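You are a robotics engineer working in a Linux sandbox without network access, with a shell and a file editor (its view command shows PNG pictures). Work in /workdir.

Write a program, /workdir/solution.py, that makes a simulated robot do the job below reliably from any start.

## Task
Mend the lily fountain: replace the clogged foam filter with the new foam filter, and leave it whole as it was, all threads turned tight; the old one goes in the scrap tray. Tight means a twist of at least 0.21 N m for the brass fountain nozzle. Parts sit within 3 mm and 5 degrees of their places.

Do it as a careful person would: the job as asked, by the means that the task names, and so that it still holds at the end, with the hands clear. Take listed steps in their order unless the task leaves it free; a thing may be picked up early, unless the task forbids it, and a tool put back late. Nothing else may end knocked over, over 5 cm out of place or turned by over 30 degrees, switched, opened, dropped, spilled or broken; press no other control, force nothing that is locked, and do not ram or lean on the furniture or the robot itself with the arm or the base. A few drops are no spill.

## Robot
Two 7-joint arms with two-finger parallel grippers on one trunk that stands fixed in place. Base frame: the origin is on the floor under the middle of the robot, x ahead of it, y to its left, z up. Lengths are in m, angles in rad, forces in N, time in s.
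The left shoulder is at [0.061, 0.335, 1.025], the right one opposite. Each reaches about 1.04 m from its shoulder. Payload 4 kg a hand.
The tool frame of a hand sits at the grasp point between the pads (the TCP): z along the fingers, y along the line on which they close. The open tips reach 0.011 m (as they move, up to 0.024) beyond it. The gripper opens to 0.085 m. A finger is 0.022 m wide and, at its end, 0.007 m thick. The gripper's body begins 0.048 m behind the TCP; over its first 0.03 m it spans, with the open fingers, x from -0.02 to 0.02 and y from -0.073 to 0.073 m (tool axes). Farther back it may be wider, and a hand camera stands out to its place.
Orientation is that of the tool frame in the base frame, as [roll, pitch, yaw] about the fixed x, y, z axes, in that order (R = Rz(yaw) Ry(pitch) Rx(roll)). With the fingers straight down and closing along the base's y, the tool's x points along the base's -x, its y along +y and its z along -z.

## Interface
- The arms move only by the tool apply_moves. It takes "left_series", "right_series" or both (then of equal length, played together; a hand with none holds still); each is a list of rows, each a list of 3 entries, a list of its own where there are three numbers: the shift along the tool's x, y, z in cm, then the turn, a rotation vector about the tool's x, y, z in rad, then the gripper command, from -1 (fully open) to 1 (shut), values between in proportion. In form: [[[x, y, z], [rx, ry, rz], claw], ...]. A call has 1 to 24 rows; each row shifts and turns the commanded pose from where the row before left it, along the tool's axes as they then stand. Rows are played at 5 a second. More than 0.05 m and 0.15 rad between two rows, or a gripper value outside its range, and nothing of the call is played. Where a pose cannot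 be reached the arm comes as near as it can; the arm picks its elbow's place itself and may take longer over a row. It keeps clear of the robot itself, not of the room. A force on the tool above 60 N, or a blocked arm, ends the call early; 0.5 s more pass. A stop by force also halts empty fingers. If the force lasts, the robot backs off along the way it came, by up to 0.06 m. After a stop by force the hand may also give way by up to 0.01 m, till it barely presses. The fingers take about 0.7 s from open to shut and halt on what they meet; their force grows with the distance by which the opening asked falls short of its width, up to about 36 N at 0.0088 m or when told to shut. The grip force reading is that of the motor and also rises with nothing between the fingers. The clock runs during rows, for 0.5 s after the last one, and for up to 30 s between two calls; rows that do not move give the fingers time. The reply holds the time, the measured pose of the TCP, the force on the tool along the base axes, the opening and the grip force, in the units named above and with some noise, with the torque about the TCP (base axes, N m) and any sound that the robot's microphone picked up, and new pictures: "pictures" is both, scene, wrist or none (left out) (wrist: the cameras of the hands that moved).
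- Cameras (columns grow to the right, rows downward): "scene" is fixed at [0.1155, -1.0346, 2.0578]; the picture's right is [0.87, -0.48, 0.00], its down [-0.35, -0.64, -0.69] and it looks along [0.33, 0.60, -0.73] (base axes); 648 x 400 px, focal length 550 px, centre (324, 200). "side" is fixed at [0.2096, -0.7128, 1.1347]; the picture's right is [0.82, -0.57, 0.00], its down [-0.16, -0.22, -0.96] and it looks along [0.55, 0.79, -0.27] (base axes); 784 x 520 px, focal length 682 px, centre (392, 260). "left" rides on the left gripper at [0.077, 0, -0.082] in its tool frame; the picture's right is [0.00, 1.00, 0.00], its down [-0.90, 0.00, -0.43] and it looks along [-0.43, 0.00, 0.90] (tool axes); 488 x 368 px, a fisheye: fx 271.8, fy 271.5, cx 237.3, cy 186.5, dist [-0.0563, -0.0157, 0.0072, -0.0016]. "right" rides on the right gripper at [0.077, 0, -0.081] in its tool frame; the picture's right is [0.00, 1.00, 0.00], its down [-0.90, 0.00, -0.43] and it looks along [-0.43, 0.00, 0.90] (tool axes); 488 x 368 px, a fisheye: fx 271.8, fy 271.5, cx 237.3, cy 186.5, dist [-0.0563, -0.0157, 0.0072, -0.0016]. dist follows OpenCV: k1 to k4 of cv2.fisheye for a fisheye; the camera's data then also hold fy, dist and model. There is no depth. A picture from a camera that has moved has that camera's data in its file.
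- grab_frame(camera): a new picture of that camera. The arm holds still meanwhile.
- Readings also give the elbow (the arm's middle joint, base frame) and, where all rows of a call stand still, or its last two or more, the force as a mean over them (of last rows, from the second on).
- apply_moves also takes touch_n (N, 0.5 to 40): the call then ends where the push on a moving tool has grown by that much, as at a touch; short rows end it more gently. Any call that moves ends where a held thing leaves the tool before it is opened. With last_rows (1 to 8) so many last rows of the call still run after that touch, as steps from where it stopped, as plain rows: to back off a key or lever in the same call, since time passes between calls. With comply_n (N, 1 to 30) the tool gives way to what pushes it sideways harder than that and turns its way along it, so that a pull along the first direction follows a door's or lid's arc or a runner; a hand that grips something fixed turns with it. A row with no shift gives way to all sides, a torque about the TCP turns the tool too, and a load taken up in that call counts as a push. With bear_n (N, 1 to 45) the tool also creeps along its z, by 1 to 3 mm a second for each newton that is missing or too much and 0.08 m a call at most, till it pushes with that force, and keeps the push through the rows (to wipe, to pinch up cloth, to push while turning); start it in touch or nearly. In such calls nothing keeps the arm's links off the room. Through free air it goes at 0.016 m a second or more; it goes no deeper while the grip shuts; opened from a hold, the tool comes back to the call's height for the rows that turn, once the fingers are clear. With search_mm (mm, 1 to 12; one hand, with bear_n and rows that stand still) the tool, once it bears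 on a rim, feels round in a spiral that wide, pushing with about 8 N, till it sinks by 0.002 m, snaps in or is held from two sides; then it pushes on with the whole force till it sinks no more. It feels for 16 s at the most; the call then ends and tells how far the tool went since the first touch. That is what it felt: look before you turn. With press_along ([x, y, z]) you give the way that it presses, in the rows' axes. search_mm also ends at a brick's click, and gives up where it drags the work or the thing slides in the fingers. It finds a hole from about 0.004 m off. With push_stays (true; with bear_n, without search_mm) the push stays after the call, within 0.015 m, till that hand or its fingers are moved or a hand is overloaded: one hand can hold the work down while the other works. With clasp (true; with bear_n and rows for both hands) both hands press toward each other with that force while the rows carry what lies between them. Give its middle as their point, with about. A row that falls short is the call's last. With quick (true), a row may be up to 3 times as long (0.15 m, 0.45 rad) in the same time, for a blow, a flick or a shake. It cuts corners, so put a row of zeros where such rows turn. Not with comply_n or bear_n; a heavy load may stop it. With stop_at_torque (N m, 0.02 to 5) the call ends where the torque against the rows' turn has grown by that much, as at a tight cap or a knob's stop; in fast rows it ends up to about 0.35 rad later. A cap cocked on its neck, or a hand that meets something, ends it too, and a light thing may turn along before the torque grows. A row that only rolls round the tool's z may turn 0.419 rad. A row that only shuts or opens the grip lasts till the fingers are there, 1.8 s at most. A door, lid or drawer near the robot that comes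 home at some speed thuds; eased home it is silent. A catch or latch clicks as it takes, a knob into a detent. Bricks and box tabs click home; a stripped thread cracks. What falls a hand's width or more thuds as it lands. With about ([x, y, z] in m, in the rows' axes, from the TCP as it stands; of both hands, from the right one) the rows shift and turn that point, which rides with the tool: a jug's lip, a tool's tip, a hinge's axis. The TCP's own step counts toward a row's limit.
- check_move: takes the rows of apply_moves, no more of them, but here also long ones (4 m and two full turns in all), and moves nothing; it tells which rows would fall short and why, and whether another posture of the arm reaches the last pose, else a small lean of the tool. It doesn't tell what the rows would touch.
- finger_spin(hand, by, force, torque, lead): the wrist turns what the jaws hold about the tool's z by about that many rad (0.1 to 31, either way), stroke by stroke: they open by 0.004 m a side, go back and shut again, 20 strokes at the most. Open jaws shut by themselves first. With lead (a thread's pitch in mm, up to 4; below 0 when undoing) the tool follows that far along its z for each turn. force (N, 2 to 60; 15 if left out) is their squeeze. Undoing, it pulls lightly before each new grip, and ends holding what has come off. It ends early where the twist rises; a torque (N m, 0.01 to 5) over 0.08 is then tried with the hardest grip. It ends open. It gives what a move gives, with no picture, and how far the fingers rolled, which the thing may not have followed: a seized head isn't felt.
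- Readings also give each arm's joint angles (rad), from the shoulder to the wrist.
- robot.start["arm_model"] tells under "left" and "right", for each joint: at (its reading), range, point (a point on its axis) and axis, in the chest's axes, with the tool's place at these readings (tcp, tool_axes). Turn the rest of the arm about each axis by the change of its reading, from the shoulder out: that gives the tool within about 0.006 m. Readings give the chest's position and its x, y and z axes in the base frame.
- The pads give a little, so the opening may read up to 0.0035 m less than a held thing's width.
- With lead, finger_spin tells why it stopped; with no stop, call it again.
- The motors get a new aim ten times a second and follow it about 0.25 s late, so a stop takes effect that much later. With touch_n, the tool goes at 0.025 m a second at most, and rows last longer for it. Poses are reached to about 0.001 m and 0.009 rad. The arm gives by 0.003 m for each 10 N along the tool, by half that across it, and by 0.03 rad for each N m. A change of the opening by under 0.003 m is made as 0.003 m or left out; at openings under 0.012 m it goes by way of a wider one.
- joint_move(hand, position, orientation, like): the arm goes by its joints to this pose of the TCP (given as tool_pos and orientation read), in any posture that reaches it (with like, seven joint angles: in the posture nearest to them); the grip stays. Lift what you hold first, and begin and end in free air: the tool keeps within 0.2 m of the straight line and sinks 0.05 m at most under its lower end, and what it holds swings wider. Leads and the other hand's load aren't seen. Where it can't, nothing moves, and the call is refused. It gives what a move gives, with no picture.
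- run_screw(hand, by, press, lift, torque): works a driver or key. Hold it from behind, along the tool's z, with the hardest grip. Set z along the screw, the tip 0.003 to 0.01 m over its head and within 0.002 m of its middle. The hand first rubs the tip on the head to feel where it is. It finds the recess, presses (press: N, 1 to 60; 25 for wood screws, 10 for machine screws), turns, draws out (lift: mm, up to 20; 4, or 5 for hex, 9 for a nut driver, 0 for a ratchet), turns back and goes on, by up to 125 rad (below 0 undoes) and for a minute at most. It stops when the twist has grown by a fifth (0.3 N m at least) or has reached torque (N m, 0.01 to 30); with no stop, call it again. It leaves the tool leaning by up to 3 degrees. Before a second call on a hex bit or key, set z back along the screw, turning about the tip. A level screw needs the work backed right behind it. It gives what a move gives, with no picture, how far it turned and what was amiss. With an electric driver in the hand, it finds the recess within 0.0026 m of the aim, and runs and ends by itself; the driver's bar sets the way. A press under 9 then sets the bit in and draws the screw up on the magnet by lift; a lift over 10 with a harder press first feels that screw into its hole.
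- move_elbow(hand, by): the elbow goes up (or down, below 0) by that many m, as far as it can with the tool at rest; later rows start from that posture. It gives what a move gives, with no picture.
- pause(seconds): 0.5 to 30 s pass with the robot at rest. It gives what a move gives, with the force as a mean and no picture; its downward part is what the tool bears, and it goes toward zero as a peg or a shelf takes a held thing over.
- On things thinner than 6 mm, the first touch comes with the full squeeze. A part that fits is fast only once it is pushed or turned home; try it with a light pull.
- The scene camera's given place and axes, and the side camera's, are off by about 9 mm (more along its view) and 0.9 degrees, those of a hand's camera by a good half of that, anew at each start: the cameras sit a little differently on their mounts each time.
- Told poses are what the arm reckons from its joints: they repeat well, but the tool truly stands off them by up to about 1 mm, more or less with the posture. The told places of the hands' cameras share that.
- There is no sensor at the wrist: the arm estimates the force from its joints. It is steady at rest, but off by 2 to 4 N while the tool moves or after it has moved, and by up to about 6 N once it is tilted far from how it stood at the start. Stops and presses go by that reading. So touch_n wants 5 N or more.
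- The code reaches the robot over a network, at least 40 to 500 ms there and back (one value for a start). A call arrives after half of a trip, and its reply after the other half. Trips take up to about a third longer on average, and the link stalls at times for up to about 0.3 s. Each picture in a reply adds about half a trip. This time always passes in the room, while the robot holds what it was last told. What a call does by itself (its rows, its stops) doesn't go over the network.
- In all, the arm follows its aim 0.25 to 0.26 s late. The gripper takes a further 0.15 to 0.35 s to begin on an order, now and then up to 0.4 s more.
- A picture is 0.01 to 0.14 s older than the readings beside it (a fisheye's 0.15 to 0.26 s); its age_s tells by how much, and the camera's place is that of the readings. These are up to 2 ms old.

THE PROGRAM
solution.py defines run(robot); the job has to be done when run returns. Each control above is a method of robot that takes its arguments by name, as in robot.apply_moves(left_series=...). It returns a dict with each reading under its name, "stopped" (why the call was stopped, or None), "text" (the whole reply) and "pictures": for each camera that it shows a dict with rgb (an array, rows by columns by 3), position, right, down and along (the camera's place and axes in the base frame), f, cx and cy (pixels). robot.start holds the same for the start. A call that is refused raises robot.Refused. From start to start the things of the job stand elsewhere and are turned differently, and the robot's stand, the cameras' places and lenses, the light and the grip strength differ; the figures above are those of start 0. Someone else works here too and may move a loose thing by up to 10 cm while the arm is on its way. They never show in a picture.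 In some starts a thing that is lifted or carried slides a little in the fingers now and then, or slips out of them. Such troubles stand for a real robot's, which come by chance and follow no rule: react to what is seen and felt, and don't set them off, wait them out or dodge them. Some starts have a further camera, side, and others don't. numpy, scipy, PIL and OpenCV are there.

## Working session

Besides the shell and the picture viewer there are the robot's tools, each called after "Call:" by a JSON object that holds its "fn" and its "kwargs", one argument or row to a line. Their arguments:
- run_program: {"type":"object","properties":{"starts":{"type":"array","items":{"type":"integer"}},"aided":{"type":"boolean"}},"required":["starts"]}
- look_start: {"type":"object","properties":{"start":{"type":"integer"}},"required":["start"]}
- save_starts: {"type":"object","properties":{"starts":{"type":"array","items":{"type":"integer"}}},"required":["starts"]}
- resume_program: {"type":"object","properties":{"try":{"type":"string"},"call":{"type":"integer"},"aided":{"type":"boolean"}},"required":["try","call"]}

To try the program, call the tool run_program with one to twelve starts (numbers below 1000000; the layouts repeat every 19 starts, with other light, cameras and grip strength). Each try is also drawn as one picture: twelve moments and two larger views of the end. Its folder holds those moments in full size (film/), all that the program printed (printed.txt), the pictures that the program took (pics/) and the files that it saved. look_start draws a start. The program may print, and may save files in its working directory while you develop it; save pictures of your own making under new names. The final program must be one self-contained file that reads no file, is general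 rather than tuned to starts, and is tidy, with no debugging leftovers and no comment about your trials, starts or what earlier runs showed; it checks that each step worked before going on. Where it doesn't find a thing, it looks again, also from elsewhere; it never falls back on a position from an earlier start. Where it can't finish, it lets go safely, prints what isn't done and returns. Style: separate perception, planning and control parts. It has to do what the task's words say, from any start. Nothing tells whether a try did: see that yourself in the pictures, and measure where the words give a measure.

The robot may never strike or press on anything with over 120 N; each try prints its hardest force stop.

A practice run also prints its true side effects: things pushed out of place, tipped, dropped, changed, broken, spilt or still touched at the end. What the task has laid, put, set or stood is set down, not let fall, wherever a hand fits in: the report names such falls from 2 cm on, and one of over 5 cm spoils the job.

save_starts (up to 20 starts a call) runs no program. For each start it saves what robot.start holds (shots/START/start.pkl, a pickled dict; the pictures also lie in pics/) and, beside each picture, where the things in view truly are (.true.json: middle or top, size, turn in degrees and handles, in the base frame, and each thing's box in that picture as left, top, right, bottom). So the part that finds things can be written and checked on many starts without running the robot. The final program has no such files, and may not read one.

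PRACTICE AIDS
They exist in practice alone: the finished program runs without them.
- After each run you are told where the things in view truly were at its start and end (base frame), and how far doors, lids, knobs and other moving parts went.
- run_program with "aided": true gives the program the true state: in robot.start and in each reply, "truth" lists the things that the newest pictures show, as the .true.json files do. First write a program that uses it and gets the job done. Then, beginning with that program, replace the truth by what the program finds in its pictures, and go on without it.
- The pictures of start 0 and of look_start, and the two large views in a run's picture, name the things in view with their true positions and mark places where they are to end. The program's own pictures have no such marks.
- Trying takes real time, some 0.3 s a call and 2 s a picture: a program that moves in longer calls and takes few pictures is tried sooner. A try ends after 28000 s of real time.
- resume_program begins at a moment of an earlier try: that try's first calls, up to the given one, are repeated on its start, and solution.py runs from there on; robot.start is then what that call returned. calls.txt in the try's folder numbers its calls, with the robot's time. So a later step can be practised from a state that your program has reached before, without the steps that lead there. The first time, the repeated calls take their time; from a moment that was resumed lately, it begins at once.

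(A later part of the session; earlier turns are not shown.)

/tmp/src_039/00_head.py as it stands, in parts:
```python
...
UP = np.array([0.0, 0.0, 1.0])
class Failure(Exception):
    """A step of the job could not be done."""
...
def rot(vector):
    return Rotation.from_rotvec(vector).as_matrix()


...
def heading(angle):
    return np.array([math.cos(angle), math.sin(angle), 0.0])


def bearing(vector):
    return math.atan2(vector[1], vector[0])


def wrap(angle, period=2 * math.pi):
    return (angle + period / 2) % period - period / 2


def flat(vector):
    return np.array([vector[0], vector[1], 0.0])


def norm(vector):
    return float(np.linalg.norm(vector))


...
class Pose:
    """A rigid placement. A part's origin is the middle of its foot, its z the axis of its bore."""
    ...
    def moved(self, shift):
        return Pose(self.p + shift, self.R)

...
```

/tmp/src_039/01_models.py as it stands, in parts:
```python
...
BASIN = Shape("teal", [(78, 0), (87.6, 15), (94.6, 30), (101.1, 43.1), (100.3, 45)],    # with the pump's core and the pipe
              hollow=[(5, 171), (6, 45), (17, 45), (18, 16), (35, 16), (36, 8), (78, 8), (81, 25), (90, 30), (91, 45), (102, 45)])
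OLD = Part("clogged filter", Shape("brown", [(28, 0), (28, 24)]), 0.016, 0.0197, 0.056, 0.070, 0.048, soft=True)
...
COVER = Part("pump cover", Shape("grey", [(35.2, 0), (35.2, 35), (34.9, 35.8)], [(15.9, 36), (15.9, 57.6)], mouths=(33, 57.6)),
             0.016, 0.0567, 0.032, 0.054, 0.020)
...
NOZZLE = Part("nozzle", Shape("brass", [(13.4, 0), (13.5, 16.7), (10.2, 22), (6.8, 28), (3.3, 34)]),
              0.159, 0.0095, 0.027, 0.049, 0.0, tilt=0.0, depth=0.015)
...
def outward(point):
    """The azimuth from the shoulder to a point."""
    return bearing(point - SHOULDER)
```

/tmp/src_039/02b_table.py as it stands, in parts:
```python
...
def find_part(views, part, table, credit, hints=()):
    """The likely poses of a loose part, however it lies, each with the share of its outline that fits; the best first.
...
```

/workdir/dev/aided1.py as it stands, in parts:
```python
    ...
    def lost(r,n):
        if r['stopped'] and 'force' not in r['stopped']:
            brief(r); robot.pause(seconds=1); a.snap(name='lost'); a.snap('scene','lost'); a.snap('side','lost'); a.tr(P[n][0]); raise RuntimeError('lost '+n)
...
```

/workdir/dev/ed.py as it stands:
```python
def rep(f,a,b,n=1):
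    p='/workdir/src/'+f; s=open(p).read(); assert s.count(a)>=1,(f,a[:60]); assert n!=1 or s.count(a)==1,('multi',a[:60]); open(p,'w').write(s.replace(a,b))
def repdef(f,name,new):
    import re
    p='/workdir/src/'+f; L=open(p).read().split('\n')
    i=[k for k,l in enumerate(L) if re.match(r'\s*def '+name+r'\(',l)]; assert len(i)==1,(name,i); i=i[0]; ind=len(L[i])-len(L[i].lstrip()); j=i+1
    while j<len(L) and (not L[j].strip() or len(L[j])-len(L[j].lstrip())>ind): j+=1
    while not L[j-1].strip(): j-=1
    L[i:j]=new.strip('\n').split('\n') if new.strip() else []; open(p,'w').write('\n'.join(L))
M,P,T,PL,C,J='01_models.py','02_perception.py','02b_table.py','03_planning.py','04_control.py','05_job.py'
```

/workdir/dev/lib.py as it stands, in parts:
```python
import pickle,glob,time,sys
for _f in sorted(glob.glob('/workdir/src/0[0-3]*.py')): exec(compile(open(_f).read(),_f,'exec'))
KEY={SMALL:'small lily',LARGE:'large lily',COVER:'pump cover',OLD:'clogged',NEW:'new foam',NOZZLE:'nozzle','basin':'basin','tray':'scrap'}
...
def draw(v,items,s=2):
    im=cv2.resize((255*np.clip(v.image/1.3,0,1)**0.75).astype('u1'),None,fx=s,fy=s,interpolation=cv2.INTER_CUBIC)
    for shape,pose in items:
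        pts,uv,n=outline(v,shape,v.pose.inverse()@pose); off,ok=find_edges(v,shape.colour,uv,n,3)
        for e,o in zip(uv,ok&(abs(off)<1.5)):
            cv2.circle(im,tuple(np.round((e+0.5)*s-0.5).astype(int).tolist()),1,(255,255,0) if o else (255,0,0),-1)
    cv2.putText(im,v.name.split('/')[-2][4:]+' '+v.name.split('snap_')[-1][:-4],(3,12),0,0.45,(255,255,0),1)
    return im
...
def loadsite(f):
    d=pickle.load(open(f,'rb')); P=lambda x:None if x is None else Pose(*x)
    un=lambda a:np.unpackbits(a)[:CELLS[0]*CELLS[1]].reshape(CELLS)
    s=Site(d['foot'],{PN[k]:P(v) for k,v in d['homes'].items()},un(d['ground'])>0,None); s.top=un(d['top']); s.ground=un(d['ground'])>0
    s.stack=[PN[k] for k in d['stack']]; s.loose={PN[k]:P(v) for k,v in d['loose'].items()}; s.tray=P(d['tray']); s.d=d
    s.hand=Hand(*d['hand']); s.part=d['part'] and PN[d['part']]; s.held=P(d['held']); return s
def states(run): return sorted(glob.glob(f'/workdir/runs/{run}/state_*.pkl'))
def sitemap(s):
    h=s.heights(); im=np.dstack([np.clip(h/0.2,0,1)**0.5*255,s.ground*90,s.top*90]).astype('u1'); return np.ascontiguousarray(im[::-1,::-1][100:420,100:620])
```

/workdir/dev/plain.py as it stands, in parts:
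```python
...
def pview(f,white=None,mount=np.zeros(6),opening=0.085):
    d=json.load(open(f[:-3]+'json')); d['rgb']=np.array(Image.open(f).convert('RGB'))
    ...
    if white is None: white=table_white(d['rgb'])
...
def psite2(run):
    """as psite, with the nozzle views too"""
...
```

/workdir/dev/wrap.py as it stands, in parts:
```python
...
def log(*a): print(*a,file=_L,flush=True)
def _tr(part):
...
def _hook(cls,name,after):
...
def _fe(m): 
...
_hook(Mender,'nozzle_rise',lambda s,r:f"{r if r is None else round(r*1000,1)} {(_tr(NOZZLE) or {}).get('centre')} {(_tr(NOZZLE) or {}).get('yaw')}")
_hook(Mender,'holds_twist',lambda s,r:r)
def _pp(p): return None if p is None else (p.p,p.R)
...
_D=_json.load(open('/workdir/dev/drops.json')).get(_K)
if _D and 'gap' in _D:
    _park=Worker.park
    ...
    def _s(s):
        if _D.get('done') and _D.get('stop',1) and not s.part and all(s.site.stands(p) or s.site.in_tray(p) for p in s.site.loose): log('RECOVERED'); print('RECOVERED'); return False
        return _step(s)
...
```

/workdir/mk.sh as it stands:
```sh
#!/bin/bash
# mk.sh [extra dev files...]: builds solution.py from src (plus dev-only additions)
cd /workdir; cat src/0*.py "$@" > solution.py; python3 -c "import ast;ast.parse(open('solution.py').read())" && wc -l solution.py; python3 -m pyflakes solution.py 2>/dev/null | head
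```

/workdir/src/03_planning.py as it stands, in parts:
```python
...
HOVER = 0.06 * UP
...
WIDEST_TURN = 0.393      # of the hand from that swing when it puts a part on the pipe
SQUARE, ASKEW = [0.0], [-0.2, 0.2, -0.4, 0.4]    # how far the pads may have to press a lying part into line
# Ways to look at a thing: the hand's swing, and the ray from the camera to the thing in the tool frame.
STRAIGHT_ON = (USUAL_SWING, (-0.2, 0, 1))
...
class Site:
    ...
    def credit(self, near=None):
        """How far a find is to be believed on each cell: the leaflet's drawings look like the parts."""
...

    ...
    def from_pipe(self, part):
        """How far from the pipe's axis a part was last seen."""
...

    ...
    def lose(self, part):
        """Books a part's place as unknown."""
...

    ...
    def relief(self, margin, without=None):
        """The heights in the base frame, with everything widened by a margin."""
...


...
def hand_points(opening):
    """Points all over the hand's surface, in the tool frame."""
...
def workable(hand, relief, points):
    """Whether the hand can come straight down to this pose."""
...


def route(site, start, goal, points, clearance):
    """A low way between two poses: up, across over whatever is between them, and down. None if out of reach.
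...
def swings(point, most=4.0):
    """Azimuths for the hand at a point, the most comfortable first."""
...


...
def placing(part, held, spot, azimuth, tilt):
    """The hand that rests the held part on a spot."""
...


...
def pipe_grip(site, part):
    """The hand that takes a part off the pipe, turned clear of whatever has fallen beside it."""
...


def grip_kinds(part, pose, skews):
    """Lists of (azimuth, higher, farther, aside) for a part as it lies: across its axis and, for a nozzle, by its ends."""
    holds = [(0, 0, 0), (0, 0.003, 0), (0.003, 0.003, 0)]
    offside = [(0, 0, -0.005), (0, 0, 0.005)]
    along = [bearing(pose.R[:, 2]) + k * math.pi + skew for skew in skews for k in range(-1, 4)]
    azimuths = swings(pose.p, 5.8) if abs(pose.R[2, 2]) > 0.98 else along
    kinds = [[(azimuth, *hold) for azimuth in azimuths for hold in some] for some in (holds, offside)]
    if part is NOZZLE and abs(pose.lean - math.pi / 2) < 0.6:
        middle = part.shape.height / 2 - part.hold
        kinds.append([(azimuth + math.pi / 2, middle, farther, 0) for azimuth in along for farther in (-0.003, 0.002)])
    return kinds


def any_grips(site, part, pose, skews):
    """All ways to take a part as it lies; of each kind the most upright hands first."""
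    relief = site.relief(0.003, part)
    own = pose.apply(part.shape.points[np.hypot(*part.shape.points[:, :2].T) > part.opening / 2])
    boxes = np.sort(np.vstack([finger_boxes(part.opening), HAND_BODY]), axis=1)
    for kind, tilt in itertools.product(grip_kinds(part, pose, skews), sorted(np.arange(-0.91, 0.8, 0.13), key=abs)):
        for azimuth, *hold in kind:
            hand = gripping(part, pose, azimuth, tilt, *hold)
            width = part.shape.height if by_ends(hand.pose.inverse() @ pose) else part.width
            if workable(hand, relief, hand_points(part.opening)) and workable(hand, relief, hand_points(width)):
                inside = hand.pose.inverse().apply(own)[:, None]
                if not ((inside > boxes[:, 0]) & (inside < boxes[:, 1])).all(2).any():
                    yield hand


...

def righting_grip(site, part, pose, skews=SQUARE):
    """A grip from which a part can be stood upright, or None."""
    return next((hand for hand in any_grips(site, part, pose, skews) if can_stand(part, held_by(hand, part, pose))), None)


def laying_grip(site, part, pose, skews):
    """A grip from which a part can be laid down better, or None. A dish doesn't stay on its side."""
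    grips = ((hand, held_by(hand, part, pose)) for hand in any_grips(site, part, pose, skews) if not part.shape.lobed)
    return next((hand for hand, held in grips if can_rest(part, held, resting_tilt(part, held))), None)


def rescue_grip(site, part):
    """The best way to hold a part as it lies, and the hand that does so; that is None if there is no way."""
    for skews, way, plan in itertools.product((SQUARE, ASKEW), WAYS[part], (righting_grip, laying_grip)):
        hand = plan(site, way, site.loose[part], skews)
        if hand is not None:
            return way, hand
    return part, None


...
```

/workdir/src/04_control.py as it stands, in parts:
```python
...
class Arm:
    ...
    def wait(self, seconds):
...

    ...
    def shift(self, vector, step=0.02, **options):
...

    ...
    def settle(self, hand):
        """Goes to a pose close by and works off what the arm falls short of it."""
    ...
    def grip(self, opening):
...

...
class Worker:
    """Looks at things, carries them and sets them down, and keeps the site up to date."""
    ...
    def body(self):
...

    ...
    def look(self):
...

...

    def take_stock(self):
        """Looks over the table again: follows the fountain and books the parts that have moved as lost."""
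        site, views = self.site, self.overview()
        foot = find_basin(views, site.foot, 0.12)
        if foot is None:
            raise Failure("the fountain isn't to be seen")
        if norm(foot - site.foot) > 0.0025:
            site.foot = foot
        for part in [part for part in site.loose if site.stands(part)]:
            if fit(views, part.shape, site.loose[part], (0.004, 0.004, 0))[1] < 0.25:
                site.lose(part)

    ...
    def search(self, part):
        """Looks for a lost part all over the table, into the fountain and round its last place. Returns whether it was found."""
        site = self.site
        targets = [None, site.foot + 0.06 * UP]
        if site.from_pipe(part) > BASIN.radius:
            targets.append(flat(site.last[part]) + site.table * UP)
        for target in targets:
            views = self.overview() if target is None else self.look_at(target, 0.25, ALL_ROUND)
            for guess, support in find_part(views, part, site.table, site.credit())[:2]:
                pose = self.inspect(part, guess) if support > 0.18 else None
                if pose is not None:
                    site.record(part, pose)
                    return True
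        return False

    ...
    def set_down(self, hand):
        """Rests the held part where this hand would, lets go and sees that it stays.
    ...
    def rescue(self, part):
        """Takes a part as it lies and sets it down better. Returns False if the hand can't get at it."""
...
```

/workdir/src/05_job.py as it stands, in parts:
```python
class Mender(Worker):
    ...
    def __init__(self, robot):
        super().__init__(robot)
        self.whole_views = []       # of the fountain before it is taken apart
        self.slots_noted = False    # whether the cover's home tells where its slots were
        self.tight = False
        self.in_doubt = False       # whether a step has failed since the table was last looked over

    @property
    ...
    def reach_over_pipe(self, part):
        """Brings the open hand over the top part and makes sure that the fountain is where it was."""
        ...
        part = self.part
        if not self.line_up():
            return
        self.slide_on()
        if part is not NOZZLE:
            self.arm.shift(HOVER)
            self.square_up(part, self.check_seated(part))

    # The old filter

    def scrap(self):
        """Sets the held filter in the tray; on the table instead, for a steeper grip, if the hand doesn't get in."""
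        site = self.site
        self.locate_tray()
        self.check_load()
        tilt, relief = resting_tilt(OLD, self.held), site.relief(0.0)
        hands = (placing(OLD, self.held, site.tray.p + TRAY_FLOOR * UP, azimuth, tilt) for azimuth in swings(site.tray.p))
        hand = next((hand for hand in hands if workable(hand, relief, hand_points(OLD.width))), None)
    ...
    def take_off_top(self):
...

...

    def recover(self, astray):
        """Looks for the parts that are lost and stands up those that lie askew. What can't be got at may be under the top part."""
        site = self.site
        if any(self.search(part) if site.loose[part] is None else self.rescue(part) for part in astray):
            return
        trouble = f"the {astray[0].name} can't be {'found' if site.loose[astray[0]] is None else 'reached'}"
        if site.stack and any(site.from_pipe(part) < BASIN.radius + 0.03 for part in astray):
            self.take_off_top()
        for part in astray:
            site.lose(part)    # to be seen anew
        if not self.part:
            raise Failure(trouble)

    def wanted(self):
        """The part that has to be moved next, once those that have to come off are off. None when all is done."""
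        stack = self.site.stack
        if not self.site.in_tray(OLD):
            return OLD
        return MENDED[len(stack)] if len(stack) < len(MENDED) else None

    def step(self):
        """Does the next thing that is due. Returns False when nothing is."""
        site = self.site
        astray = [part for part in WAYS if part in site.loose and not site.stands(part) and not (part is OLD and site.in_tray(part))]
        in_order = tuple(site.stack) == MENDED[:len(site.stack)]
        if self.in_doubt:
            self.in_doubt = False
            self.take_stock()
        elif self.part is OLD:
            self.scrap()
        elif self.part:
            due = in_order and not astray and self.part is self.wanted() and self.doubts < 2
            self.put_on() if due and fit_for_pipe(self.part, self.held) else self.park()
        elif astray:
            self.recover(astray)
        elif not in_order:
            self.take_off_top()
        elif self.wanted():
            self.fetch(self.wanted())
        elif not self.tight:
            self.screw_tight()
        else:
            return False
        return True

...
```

View /workdir/runs/041_start409/film.png

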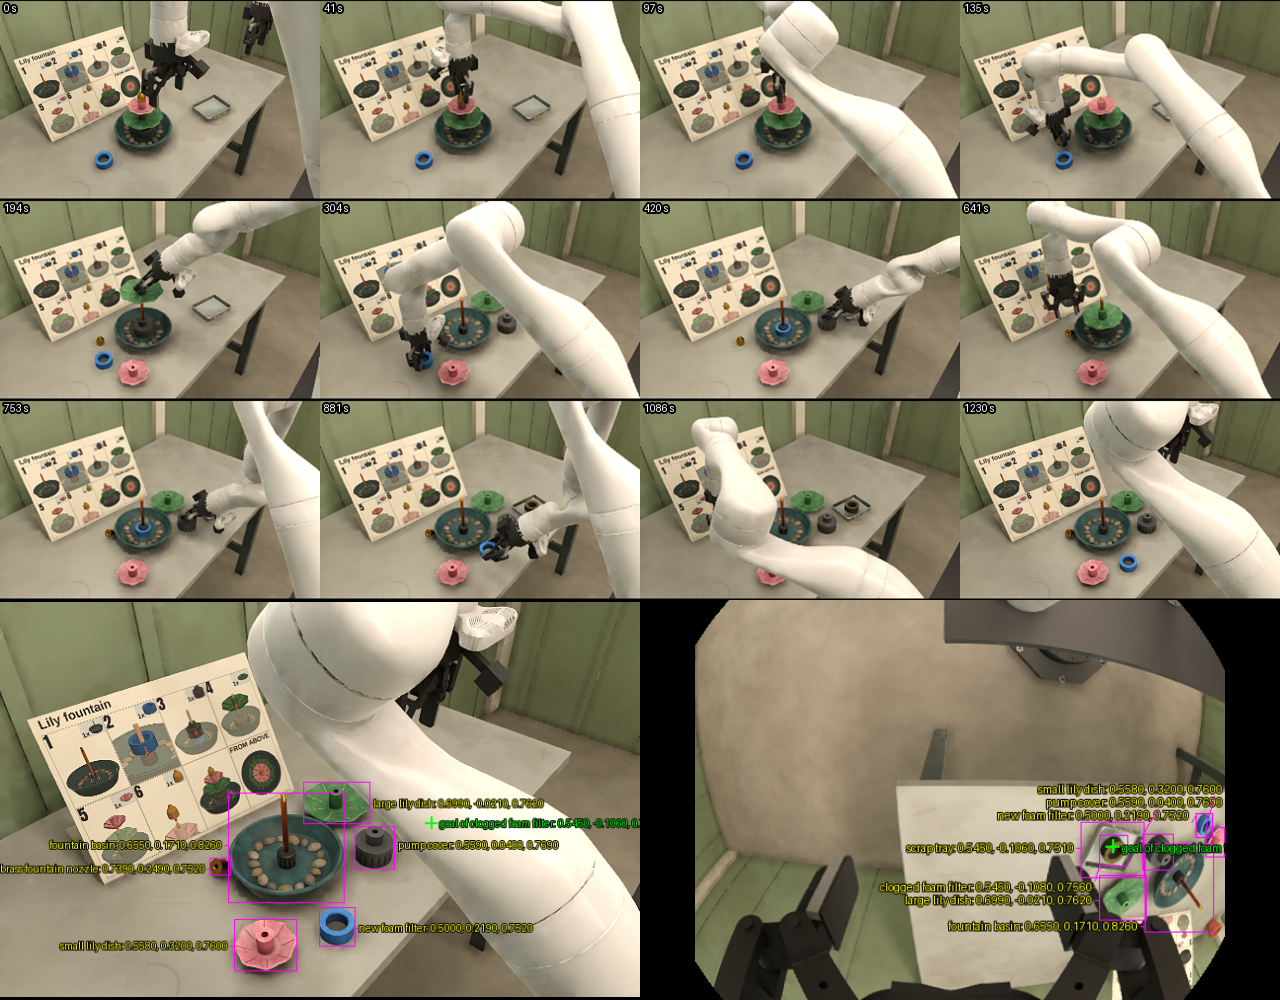

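```bash
cd /workdir; cat dev/plain.py | head -40; ls runs/041_start409/pics | head -4; ls runs/041_start409/pics | wc -l; sed -n 60,75p runs/041_start409/calls.txt | cut -c1-200
```

```text
# views of a plain run, rebuilt from its pics/
exec(open('/workdir/dev/lib.py').read())
import json
from PIL import Image
_l,_,_r=np.linalg.svd(np.array([[0,1,0],[-0.9,0,-0.43],[-0.43,0,0.9]]).T); CAM=Pose(CAMERA,_l@_r)
def pfiles(run): return [f for f in sorted(glob.glob(f'/workdir/runs/{run}/pics/*_left.png'),key=lambda f:int(f.split('/')[-1].split('_')[0]))][1:]
def pview(f,white=None,mount=np.zeros(6),opening=0.085):
    d=json.load(open(f[:-3]+'json')); d['rgb']=np.array(Image.open(f).convert('RGB'))
    l,_,r=np.linalg.svd(np.array([d['right'],d['down'],d['along']]).T); tool=Pose(np.array(d['position']),l@r)@CAM.inverse()
    if white is None: white=table_white(d['rgb'])
    v=View(d,tool,opening,white,mount); v.white=white; v.name=f.replace('pics/','snap_'); return v
def psite(run):
    F=pfiles(run); w=pview(F[0]).white; V=[pview(f,w) for f in F[:6]]; foot=find_fountain(V[:3]); mount=np.zeros(6)
    poses={p:fit_lobes(V[:3],p.shape,Pose(foot+p.seat*UP),0.005)[0] for p in FOUND[2:]}
    for vs in (V[:3],V[:3],V,V):
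        mount,foot,poses,sup=calibrate(vs,mount,foot,poses)
        for v in V: v.remount(mount)
    bare=bare_table(V[:3],foot); s=Site(foot,{p:Pose(p.seat*UP) for p in (NEW,*FOUND)},bare,find_tray(V[:3],tray_places(bare,foot)))
    s.explain(s.tray.p,0.082)
    return s,w,mount,F
def psite2(run):
    """as psite, with the nozzle views too"""
    s,w,mount,F=psite(run); V=[pview(f,w,mount) for f in F[:6]]+[pview(f,w,mount,NOZZLE.opening) for f in F[6:10]]
    foot=s.foot; poses={p:fit_lobes(V[:6],p.shape,Pose(foot+p.seat*UP),0.002)[0] for p in FOUND[2:]}
    for _ in range(2):
        mount,foot,poses,sup=calibrate(V,mount,foot,poses)
        for v in V: v.remount(mount)
    s.foot=foot
    return s,w,mount,F
000_left.json
000_left.png
000_right.json
000_right.png
378
60 98.5 s apply_moves
61 99.3 s apply_moves
62 100.1 s apply_moves
63 100.9 s apply_moves
64 102.2 s apply_moves
65 106.7 s apply_moves
66 108.3 s apply_moves
67 109.0 s apply_moves
68 110.2 s apply_moves
69 114.7 s apply_moves
70 115.5 s apply_moves
71 116.8 s apply_moves
72 121.2 s apply_moves
73 122.6 s apply_moves
74 123.8 s apply_moves
75 127.8 s apply_moves
```

```bash
cd /workdir; cat > /tmp/v5.py <<'EOF'
exec(open('/workdir/dev/plain.py').read())
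np.set_printoptions(precision=3)
s,w,mount,F=psite2('041_start409'); print(len(F),s.foot)
V=[pview(f,w,mount,0.049) for f in F[-8:]]
tgt=np.array([0.739,0.249,0.752])
VV=[v for v in V if norm(v.pose.p-tgt)<0.3]; print(len(VV))
found=find_part(VV,NOZZLE,s.table,s.credit(tgt)); print([(p.p,p.R[:,2],u) for p,u in found])
pose=found[0][0]; s.stack=[]; s.loose={NOZZLE:pose}
pickle.dump((s.foot,s.top,s.ground,s.tray.p,s.tray.R,pose.p,pose.R,s.leaflet,s.by_leaflet,s.clutter),open('/tmp/s409.pkl','wb'))
m=sitemap(s); m=cv2.resize(m,(976,int(976*m.shape[0]/m.shape[1])))[150:520]
ims=[draw(v,[(NOZZLE.shape,pose)],1) for v in VV[:2]]
cv2.imwrite('/tmp/a.png',np.vstack([np.hstack(ims),m])[...,::-1])
EOF
python3 /tmp/v5.py
```

```text
185 [0.655 0.171 0.739]
4
[(array([0.739, 0.264, 0.762]), array([ 0.052, -0.832, -0.553]), np.float64(0.7528735632183908)), (array([0.746, 0.23 , 0.902]), array([ 0.127, -0.504,  0.854]), np.float64(0.24691358024691357)), (array([0.775, 0.232, 0.853]), array([-0.122,  0.059,  0.991]), np.float64(0.06722689075630252))]
```

View /tmp/a.png

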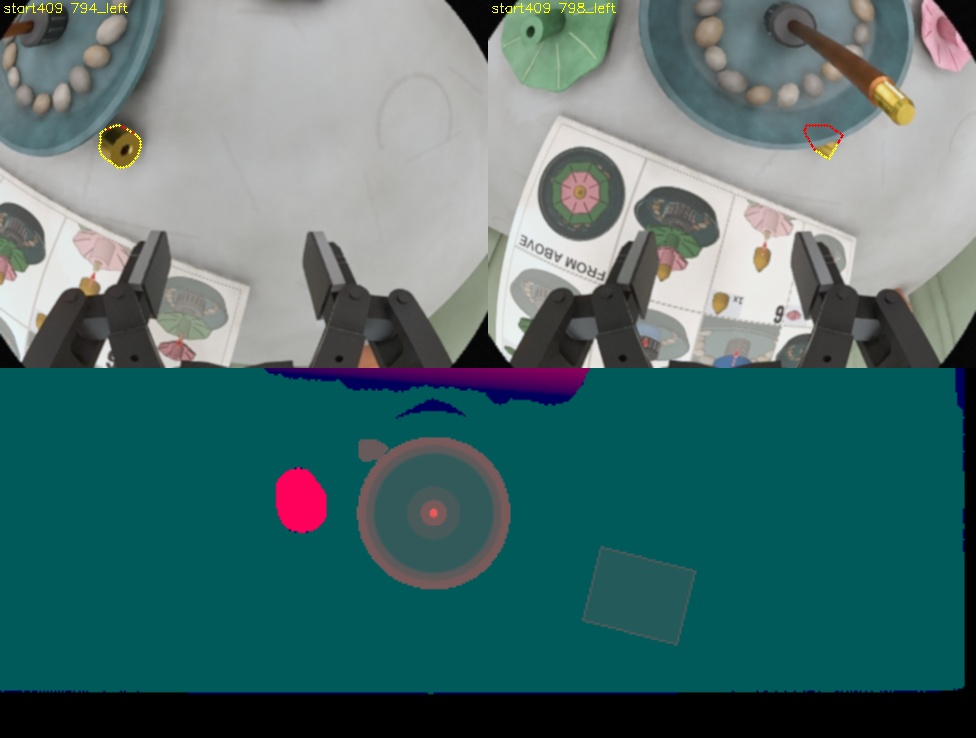

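```bash
cd /workdir; cat > /tmp/e4.py <<'EOF'
exec(open('/workdir/dev/ed.py').read())
rep(PL,"""SQUARE, ASKEW = [0.0], [-0.2, 0.2, -0.4, 0.4]    # how far the pads may have to press a lying part into line
""","""# How exactly a lying part is taken: the turns by which the pads may have to press it into line, and how far off their middle it may be.
SQUARE, ASKEW, ANYHOW = ([0.0], 0.005), ([-0.2, 0.2, -0.4, 0.4], 0.005), ([0.0, -0.27, 0.27, -0.54, 0.54, -0.8, 0.8], 0.011)
""")
repdef(PL,'grip_kinds','''
def grip_kinds(part, pose, exactness):
    """Lists of (azimuth, higher, farther, aside) for a part as it lies: across its axis and, for a nozzle, by its ends."""
    skews, aside = exactness
    holds = [(0, 0, 0), (0, 0.003, 0), (0.003, 0.003, 0)]
    offside = [(0, 0, -aside), (0, 0, aside)]
    along = [bearing(pose.R[:, 2]) + k * math.pi + skew for skew in skews for k in range(-1, 4)]
    azimuths = swings(pose.p, 5.8) if abs(pose.R[2, 2]) > 0.98 else along
    kinds = [[(azimuth, *hold) for azimuth in azimuths for hold in some] for some in (holds, offside)]
    if part is NOZZLE and abs(pose.lean - math.pi / 2) < 0.7:
        middle = part.shape.height / 2 - part.hold
        ends = [(-0.003, 0), (0.002, 0), (-0.003, -aside), (-0.003, aside)]
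        kinds.append([(azimuth + math.pi / 2, middle, *hold) for azimuth in along for hold in ends])
    return kinds
''')
s=open('/workdir/src/'+PL).read()
s=s.replace('def any_grips(site, part, pose, skews)','def any_grips(site, part, pose, exactness)').replace('grip_kinds(part, pose, skews)','grip_kinds(part, pose, exactness)')
s=s.replace('pose, skews=SQUARE)','pose, exactness=SQUARE)').replace('any_grips(site, part, pose, skews)','any_grips(site, part, pose, exactness)').replace('def laying_grip(site, part, pose, skews)','def laying_grip(site, part, pose, exactness)')
s=s.replace('for skews, way, plan in itertools.product((SQUARE, ASKEW)','for exactness, way, plan in itertools.product((SQUARE, ASKEW, ANYHOW)').replace('site.loose[part], skews)','site.loose[part], exactness)')
open('/workdir/src/'+PL,'w').write(s)
EOF
python3 /tmp/e4.py; cat > dev/cover.py <<'EOF'
# share of lying nozzles near / in the basin for which a grip is planned, by stage
exec(open('/workdir/dev/lib.py').read())
from multiprocessing import Pool
np.set_printoptions(precision=3)
FILES=[states(f'040_start{k}')[0] for k in (0,3,15,7,6,358)]
def stage(s,part=NOZZLE):
    for i,ex in enumerate((SQUARE,ASKEW,ANYHOW)):
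        for plan in (righting_grip,laying_grip):
            if plan(s,part,s.loose[part],ex) is not None: return i
    return 3
def lying(rng,s,where):
    a=rng.uniform(0,6.28); lean=rng.choice([math.pi/2,2.12]) if where!='in' else math.pi/2+rng.normal()*0.25
    R=rot(rng.uniform(0,6.28)*UP)@rot([0,lean,0]); P=(NOZZLE.shape.points-0.017*UP)@R.T
    if where=='out':
        z=-P[:,2].min(); r=0.085
        while True:
            Q=P+r*heading(a)+z*UP
            if (np.hypot(*Q[:,:2].T)>np.interp(Q[:,2],[0,.015,.03,.043],[.078,.0876,.0946,.101])).all(): break
            r+=0.001
        r+=rng.choice([0,0,0.005,0.01,0.02])
    else:
        while True:
            r=rng.uniform(0.04,0.075); z=rng.uniform(0.022,0.042); Q=P+r*heading(a)+z*UP; rr=np.hypot(*Q[:,:2].T)
            fl=np.maximum(np.interp(rr,*BASIN.hollow),np.where(rr<0.028,0.04,np.where(abs(rr-0.063)<0.005,0.018,0)))
            if 0<(Q[:,2]-fl).min()<0.003: break
    return Pose(s.foot+r*heading(a)+z*UP-0.017*R[:,2],R),a,r
def one(arg):
    k,where=arg; rng=np.random.default_rng(k); s=loadsite(FILES[k%6]); s.stack=[OLD]
    pose,a,r=lying(rng,s,where); s.loose[NOZZLE]=pose; t=time.time(); st=stage(s)
    return st,round(wrap(a-outward(s.foot)),1),round(r*1000),round(wrap(bearing(pose.R[:,2])-a),1),round(pose.lean,1),round(time.time()-t,1)
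if __name__=='__main__':
  with Pool(4) as p:
    for where in ('out','in'):
        R=p.map(one,[(k,where) for k in range(60)]); print(where,np.bincount([r[0] for r in R],minlength=4),'max t',max(r[5] for r in R)); print([r[1:5] for r in R if r[0]==3])
EOF
nproc; time python3 dev/cover.py | sed 's/np.float64//g'
```

```text
2
out [10  9 18 23] max t 3.2
[(-1.7, 100, 2.5, 2.1), (0.9, 102, -1.8, 1.6), (-0.0, 113, 0.2, 2.1), (-0.5, 103, -1.7, 2.1), (0.1, 111, -0.8, 1.6), (1.4, 104, 3.0, 2.1), (-0.6, 129, -0.3, 2.1), (-2.4, 104, -3.0, 2.1), (-0.4, 102, -1.8, 1.6), (2.6, 102, -1.7, 2.1), (1.3, 109, 0.4, 2.1), (-2.8, 100, -2.7, 2.1), (0.9, 104, 2.9, 2.1), (-0.3, 103, -1.4, 1.6), (0.4, 122, 1.5, 1.6), (2.7, 105, -2.5, 2.1), (1.7, 102, -1.8, 1.6), (-2.9, 102, 1.5, 1.6), (-0.8, 115, 0.5, 2.1), (1.1, 102, 1.8, 2.1), (-0.3, 101, 2.3, 1.6), (-0.0, 101, 2.0, 2.1), (-1.3, 102, 1.6, 1.6)]
in [21 25  5  9] max t 2.7
[(-0.0, 57, 0.2, 1.5), (0.1, 55, -0.8, 1.4), (-0.6, 54, -0.3, 0.8), (-0.6, 66, -0.5, 1.6), (-0.3, 44, -1.4, 1.6), (0.4, 64, 1.5, 1.3), (-0.8, 74, 0.5, 1.3), (-0.3, 57, 2.3, 1.9), (-0.8, 58, 2.4, 0.8)]
real	0m42.651s
user	1m21.169s
sys	0m1.752s
```

```bash
cd /workdir; cat > /tmp/e5.py <<'EOF'
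exec(open('/workdir/dev/ed.py').read())
rep(C,'''    def take_stock(self):
        """Looks over the table again: follows the fountain and books the parts that have moved as lost."""
''','''    def take_stock(self, leeway=0.0025):
        """Looks over the table again: follows the fountain and books the parts that have moved as lost."""
''')
rep(C,"if norm(foot - site.foot) > 0.0025:","if norm(foot - site.foot) > leeway:")
rep(C,'''        """Looks for a lost part all over the table, into the fountain and round its last place. Returns whether it was found."""
''','''        """Looks for a lost part all over the table, into the fountain, round its last place and behind the basin.

        Returns whether it was found.
        """
''')
rep(C,"""            targets.append(flat(site.last[part]) + site.table * UP)
""","""            targets.append(flat(site.last[part]) + site.table * UP)
        if part is NOZZLE:    # small enough to hide under the basin's rim
            targets += [site.foot + (BASIN.radius + 0.02) * heading(outward(site.foot) + turn) for turn in (-0.7, 0.7)]
""")
rep(J,"""        self.tight = False
        self.in_doubt""","""        self.tight = False
        self.own_place = None       # of the fountain, while it stands aside
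        self.in_doubt""")
rep(J,"""    # The old filter
""",'''    def slide_fountain(self, shift):
        """Slides the whole fountain a little way over the table, by its top part."""
        site, arm, part = self.site, self.arm, self.site.stack[-1]
        self.reach_over_pipe(part)
        arm.settle(pipe_grip(site, part))
        arm.grip(part.squeeze)
        start = arm.pose.p
        arm.shift(shift, 0.003, touch_n=25)
        site.foot = site.foot + flat(arm.pose.p - start)
        arm.grip(part.opening)
        arm.shift(HOVER)
        self.take_stock(0.0)

    # The old filter
''')
repdef(J,'recover','''
    def recover(self, astray):
        """Looks for the parts that are lost and stands up those that lie askew.

        What can't be got at may be under the top part, or under the basin's rim, which is then drawn away from it.
        """
        site = self.site
        if any(self.search(part) if site.loose[part] is None else self.rescue(part) for part in astray):
            return
        trouble = f"the {astray[0].name} can't be {'found' if site.loose[astray[0]] is None else 'reached'}"
        near = [part for part in astray if site.from_pipe(part) < BASIN.radius + 0.04]
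        outside = [part for part in near if site.loose[part] is not None and site.from_pipe(part) > BASIN.radius - 0.012]
        for part in astray:
            site.lose(part)    # to be seen anew
        if outside and site.stack[-1:] == [COVER] and self.own_place is None:
            self.own_place = site.foot
            self.slide_fountain(0.028 * heading(bearing(site.foot - site.last[outside[0]])))
        elif near and site.stack:
            self.take_off_top()
        else:
            raise Failure(trouble)
''')
rep(J,"""        elif not in_order:
            self.take_off_top()
""","""        elif self.own_place is not None and site.stack[-1:] == [COVER]:
            way_back, self.own_place = self.own_place - site.foot, None
            self.slide_fountain(way_back)
        elif not in_order:
            self.take_off_top()
""")
EOF
python3 /tmp/e5.py; grep -n "def recover" -A24 src/05_job.py | head -5; python3 - <<'EOF'
s=open('/workdir/dev/wrap.py').read()
s=s.replace("if _D and 'gap' in _D:","""if _D and 'tuck' in _D:
    _park=Worker.park
    def _p(s):
        if _D.get('done'): return _park(s)
        site,part=s.site,s.part; relief=site.relief(0.003); _D['done']=1
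        for r in (0.14,0.15,0.16):
          spot=site.foot+r*heading(outward(site.foot)+_D['tuck'])
          for az in sorted(swings(spot,4.0),key=lambda a:abs(a-outward(spot)-_D['az'])):
            for tilt in (_D['tilt'],-_D['tilt']):
              hand=placing(part,s.held,spot,az,tilt)
              if workable(hand,relief,hand_points(part.opening)) and route(site,s.arm.hand,hand.moved(HOVER),s.body(),0.015):
                s.set_down(hand); s.arm.wait(2); s.look(); d=flat(np.array(_tr(NOZZLE)['centre'])-site.foot); log('DROP tuck',d*1000); site.lose(part)
                s.slide_fountain(d/norm(d)*min(norm(d)-0.097,0.07)); s.look(); log('DROP tucked',flat(np.array(_tr(NOZZLE)['centre'])-site.foot)*1000,_tr(NOZZLE)); site.last[part]=site.foot; return
        log('no spot'); _park(s)
    Worker.park=_p
elif _D and 'gap' in _D:""")
s=s.replace("_D.get('stop',1) and not s.part and","_D.get('stop',1) and not s.part and s.own_place is None and")
s=s.replace("_hook(Mender,'holds_twist'","_hook(Mender,'slide_fountain',lambda s,r,v:f'{v*1000} foot {s.site.foot*1000} {_fe(s.site.foot)} {_T[\"fountain basin\"][\"yaw\"]}')\n_hook(Mender,'holds_twist'")
open('/workdir/dev/wrap.py','w').write(s)
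EOF
cat > dev/drops.json <<'EOF'
{"0":{"tuck":1.3,"az":0.5,"tilt":0.75},"1":{"tuck":-1.5,"az":0.3,"tilt":0.75},"7":{"tuck":3.1,"az":1.5,"tilt":0.75},"15":{"tuck":0.6,"az":0.5,"tilt":0.75},"5":{"tuck":-0.6,"az":0.8,"tilt":0.75},"14":{"tuck":2.3,"az":0.5,"tilt":0.75,"stop":0},"16":{"tuck":0.1,"az":1.5,"tilt":0.6},"11":{"tuck":-2.3,"az":2.5,"tilt":0.75}}
EOF
./mk.sh dev/wrap.py
```

```text
308:    def recover(self, astray):
309-        """Looks for the parts that are lost and stands up those that lie askew.
310-
311-        What can't be got at may be under the top part, or under the basin's rim, which is then drawn away from it.
312-        """
2092 solution.py
```

```bash
cd /workdir; cat > /tmp/e6.py <<'EOF'
exec(open('/workdir/dev/ed.py').read())
repdef(J,'recover','''
    def recover(self, astray):
        """Looks for the parts that are lost and stands up those that lie askew.

        What can't be got at may be under the top part, or under the basin's rim, which is then drawn away from it.
        """
        site = self.site
        if any(self.search(part) if site.loose[part] is None else self.rescue(part) for part in astray):
            return
        near = [part for part in astray if site.from_pipe(part) < BASIN.radius + 0.04]
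        outside = [part for part in near if site.loose[part] is not None and site.from_pipe(part) > BASIN.radius - 0.012]
        try:
            if outside and site.stack[-1:] == [COVER] and self.own_place is None:
                self.own_place = site.foot
                self.slide_fountain(0.028 * heading(bearing(site.foot - site.last[outside[0]])))
            elif near and site.stack:
                self.take_off_top()
            else:
                raise Failure(f"the {astray[0].name} can't be {'found' if site.loose[astray[0]] is None else 'reached'}")
        finally:
            for part in astray:
                site.lose(part)    # to be seen anew
''')
EOF
python3 /tmp/e6.py; ./mk.sh dev/wrap.py
```

```text
2093 solution.py
```

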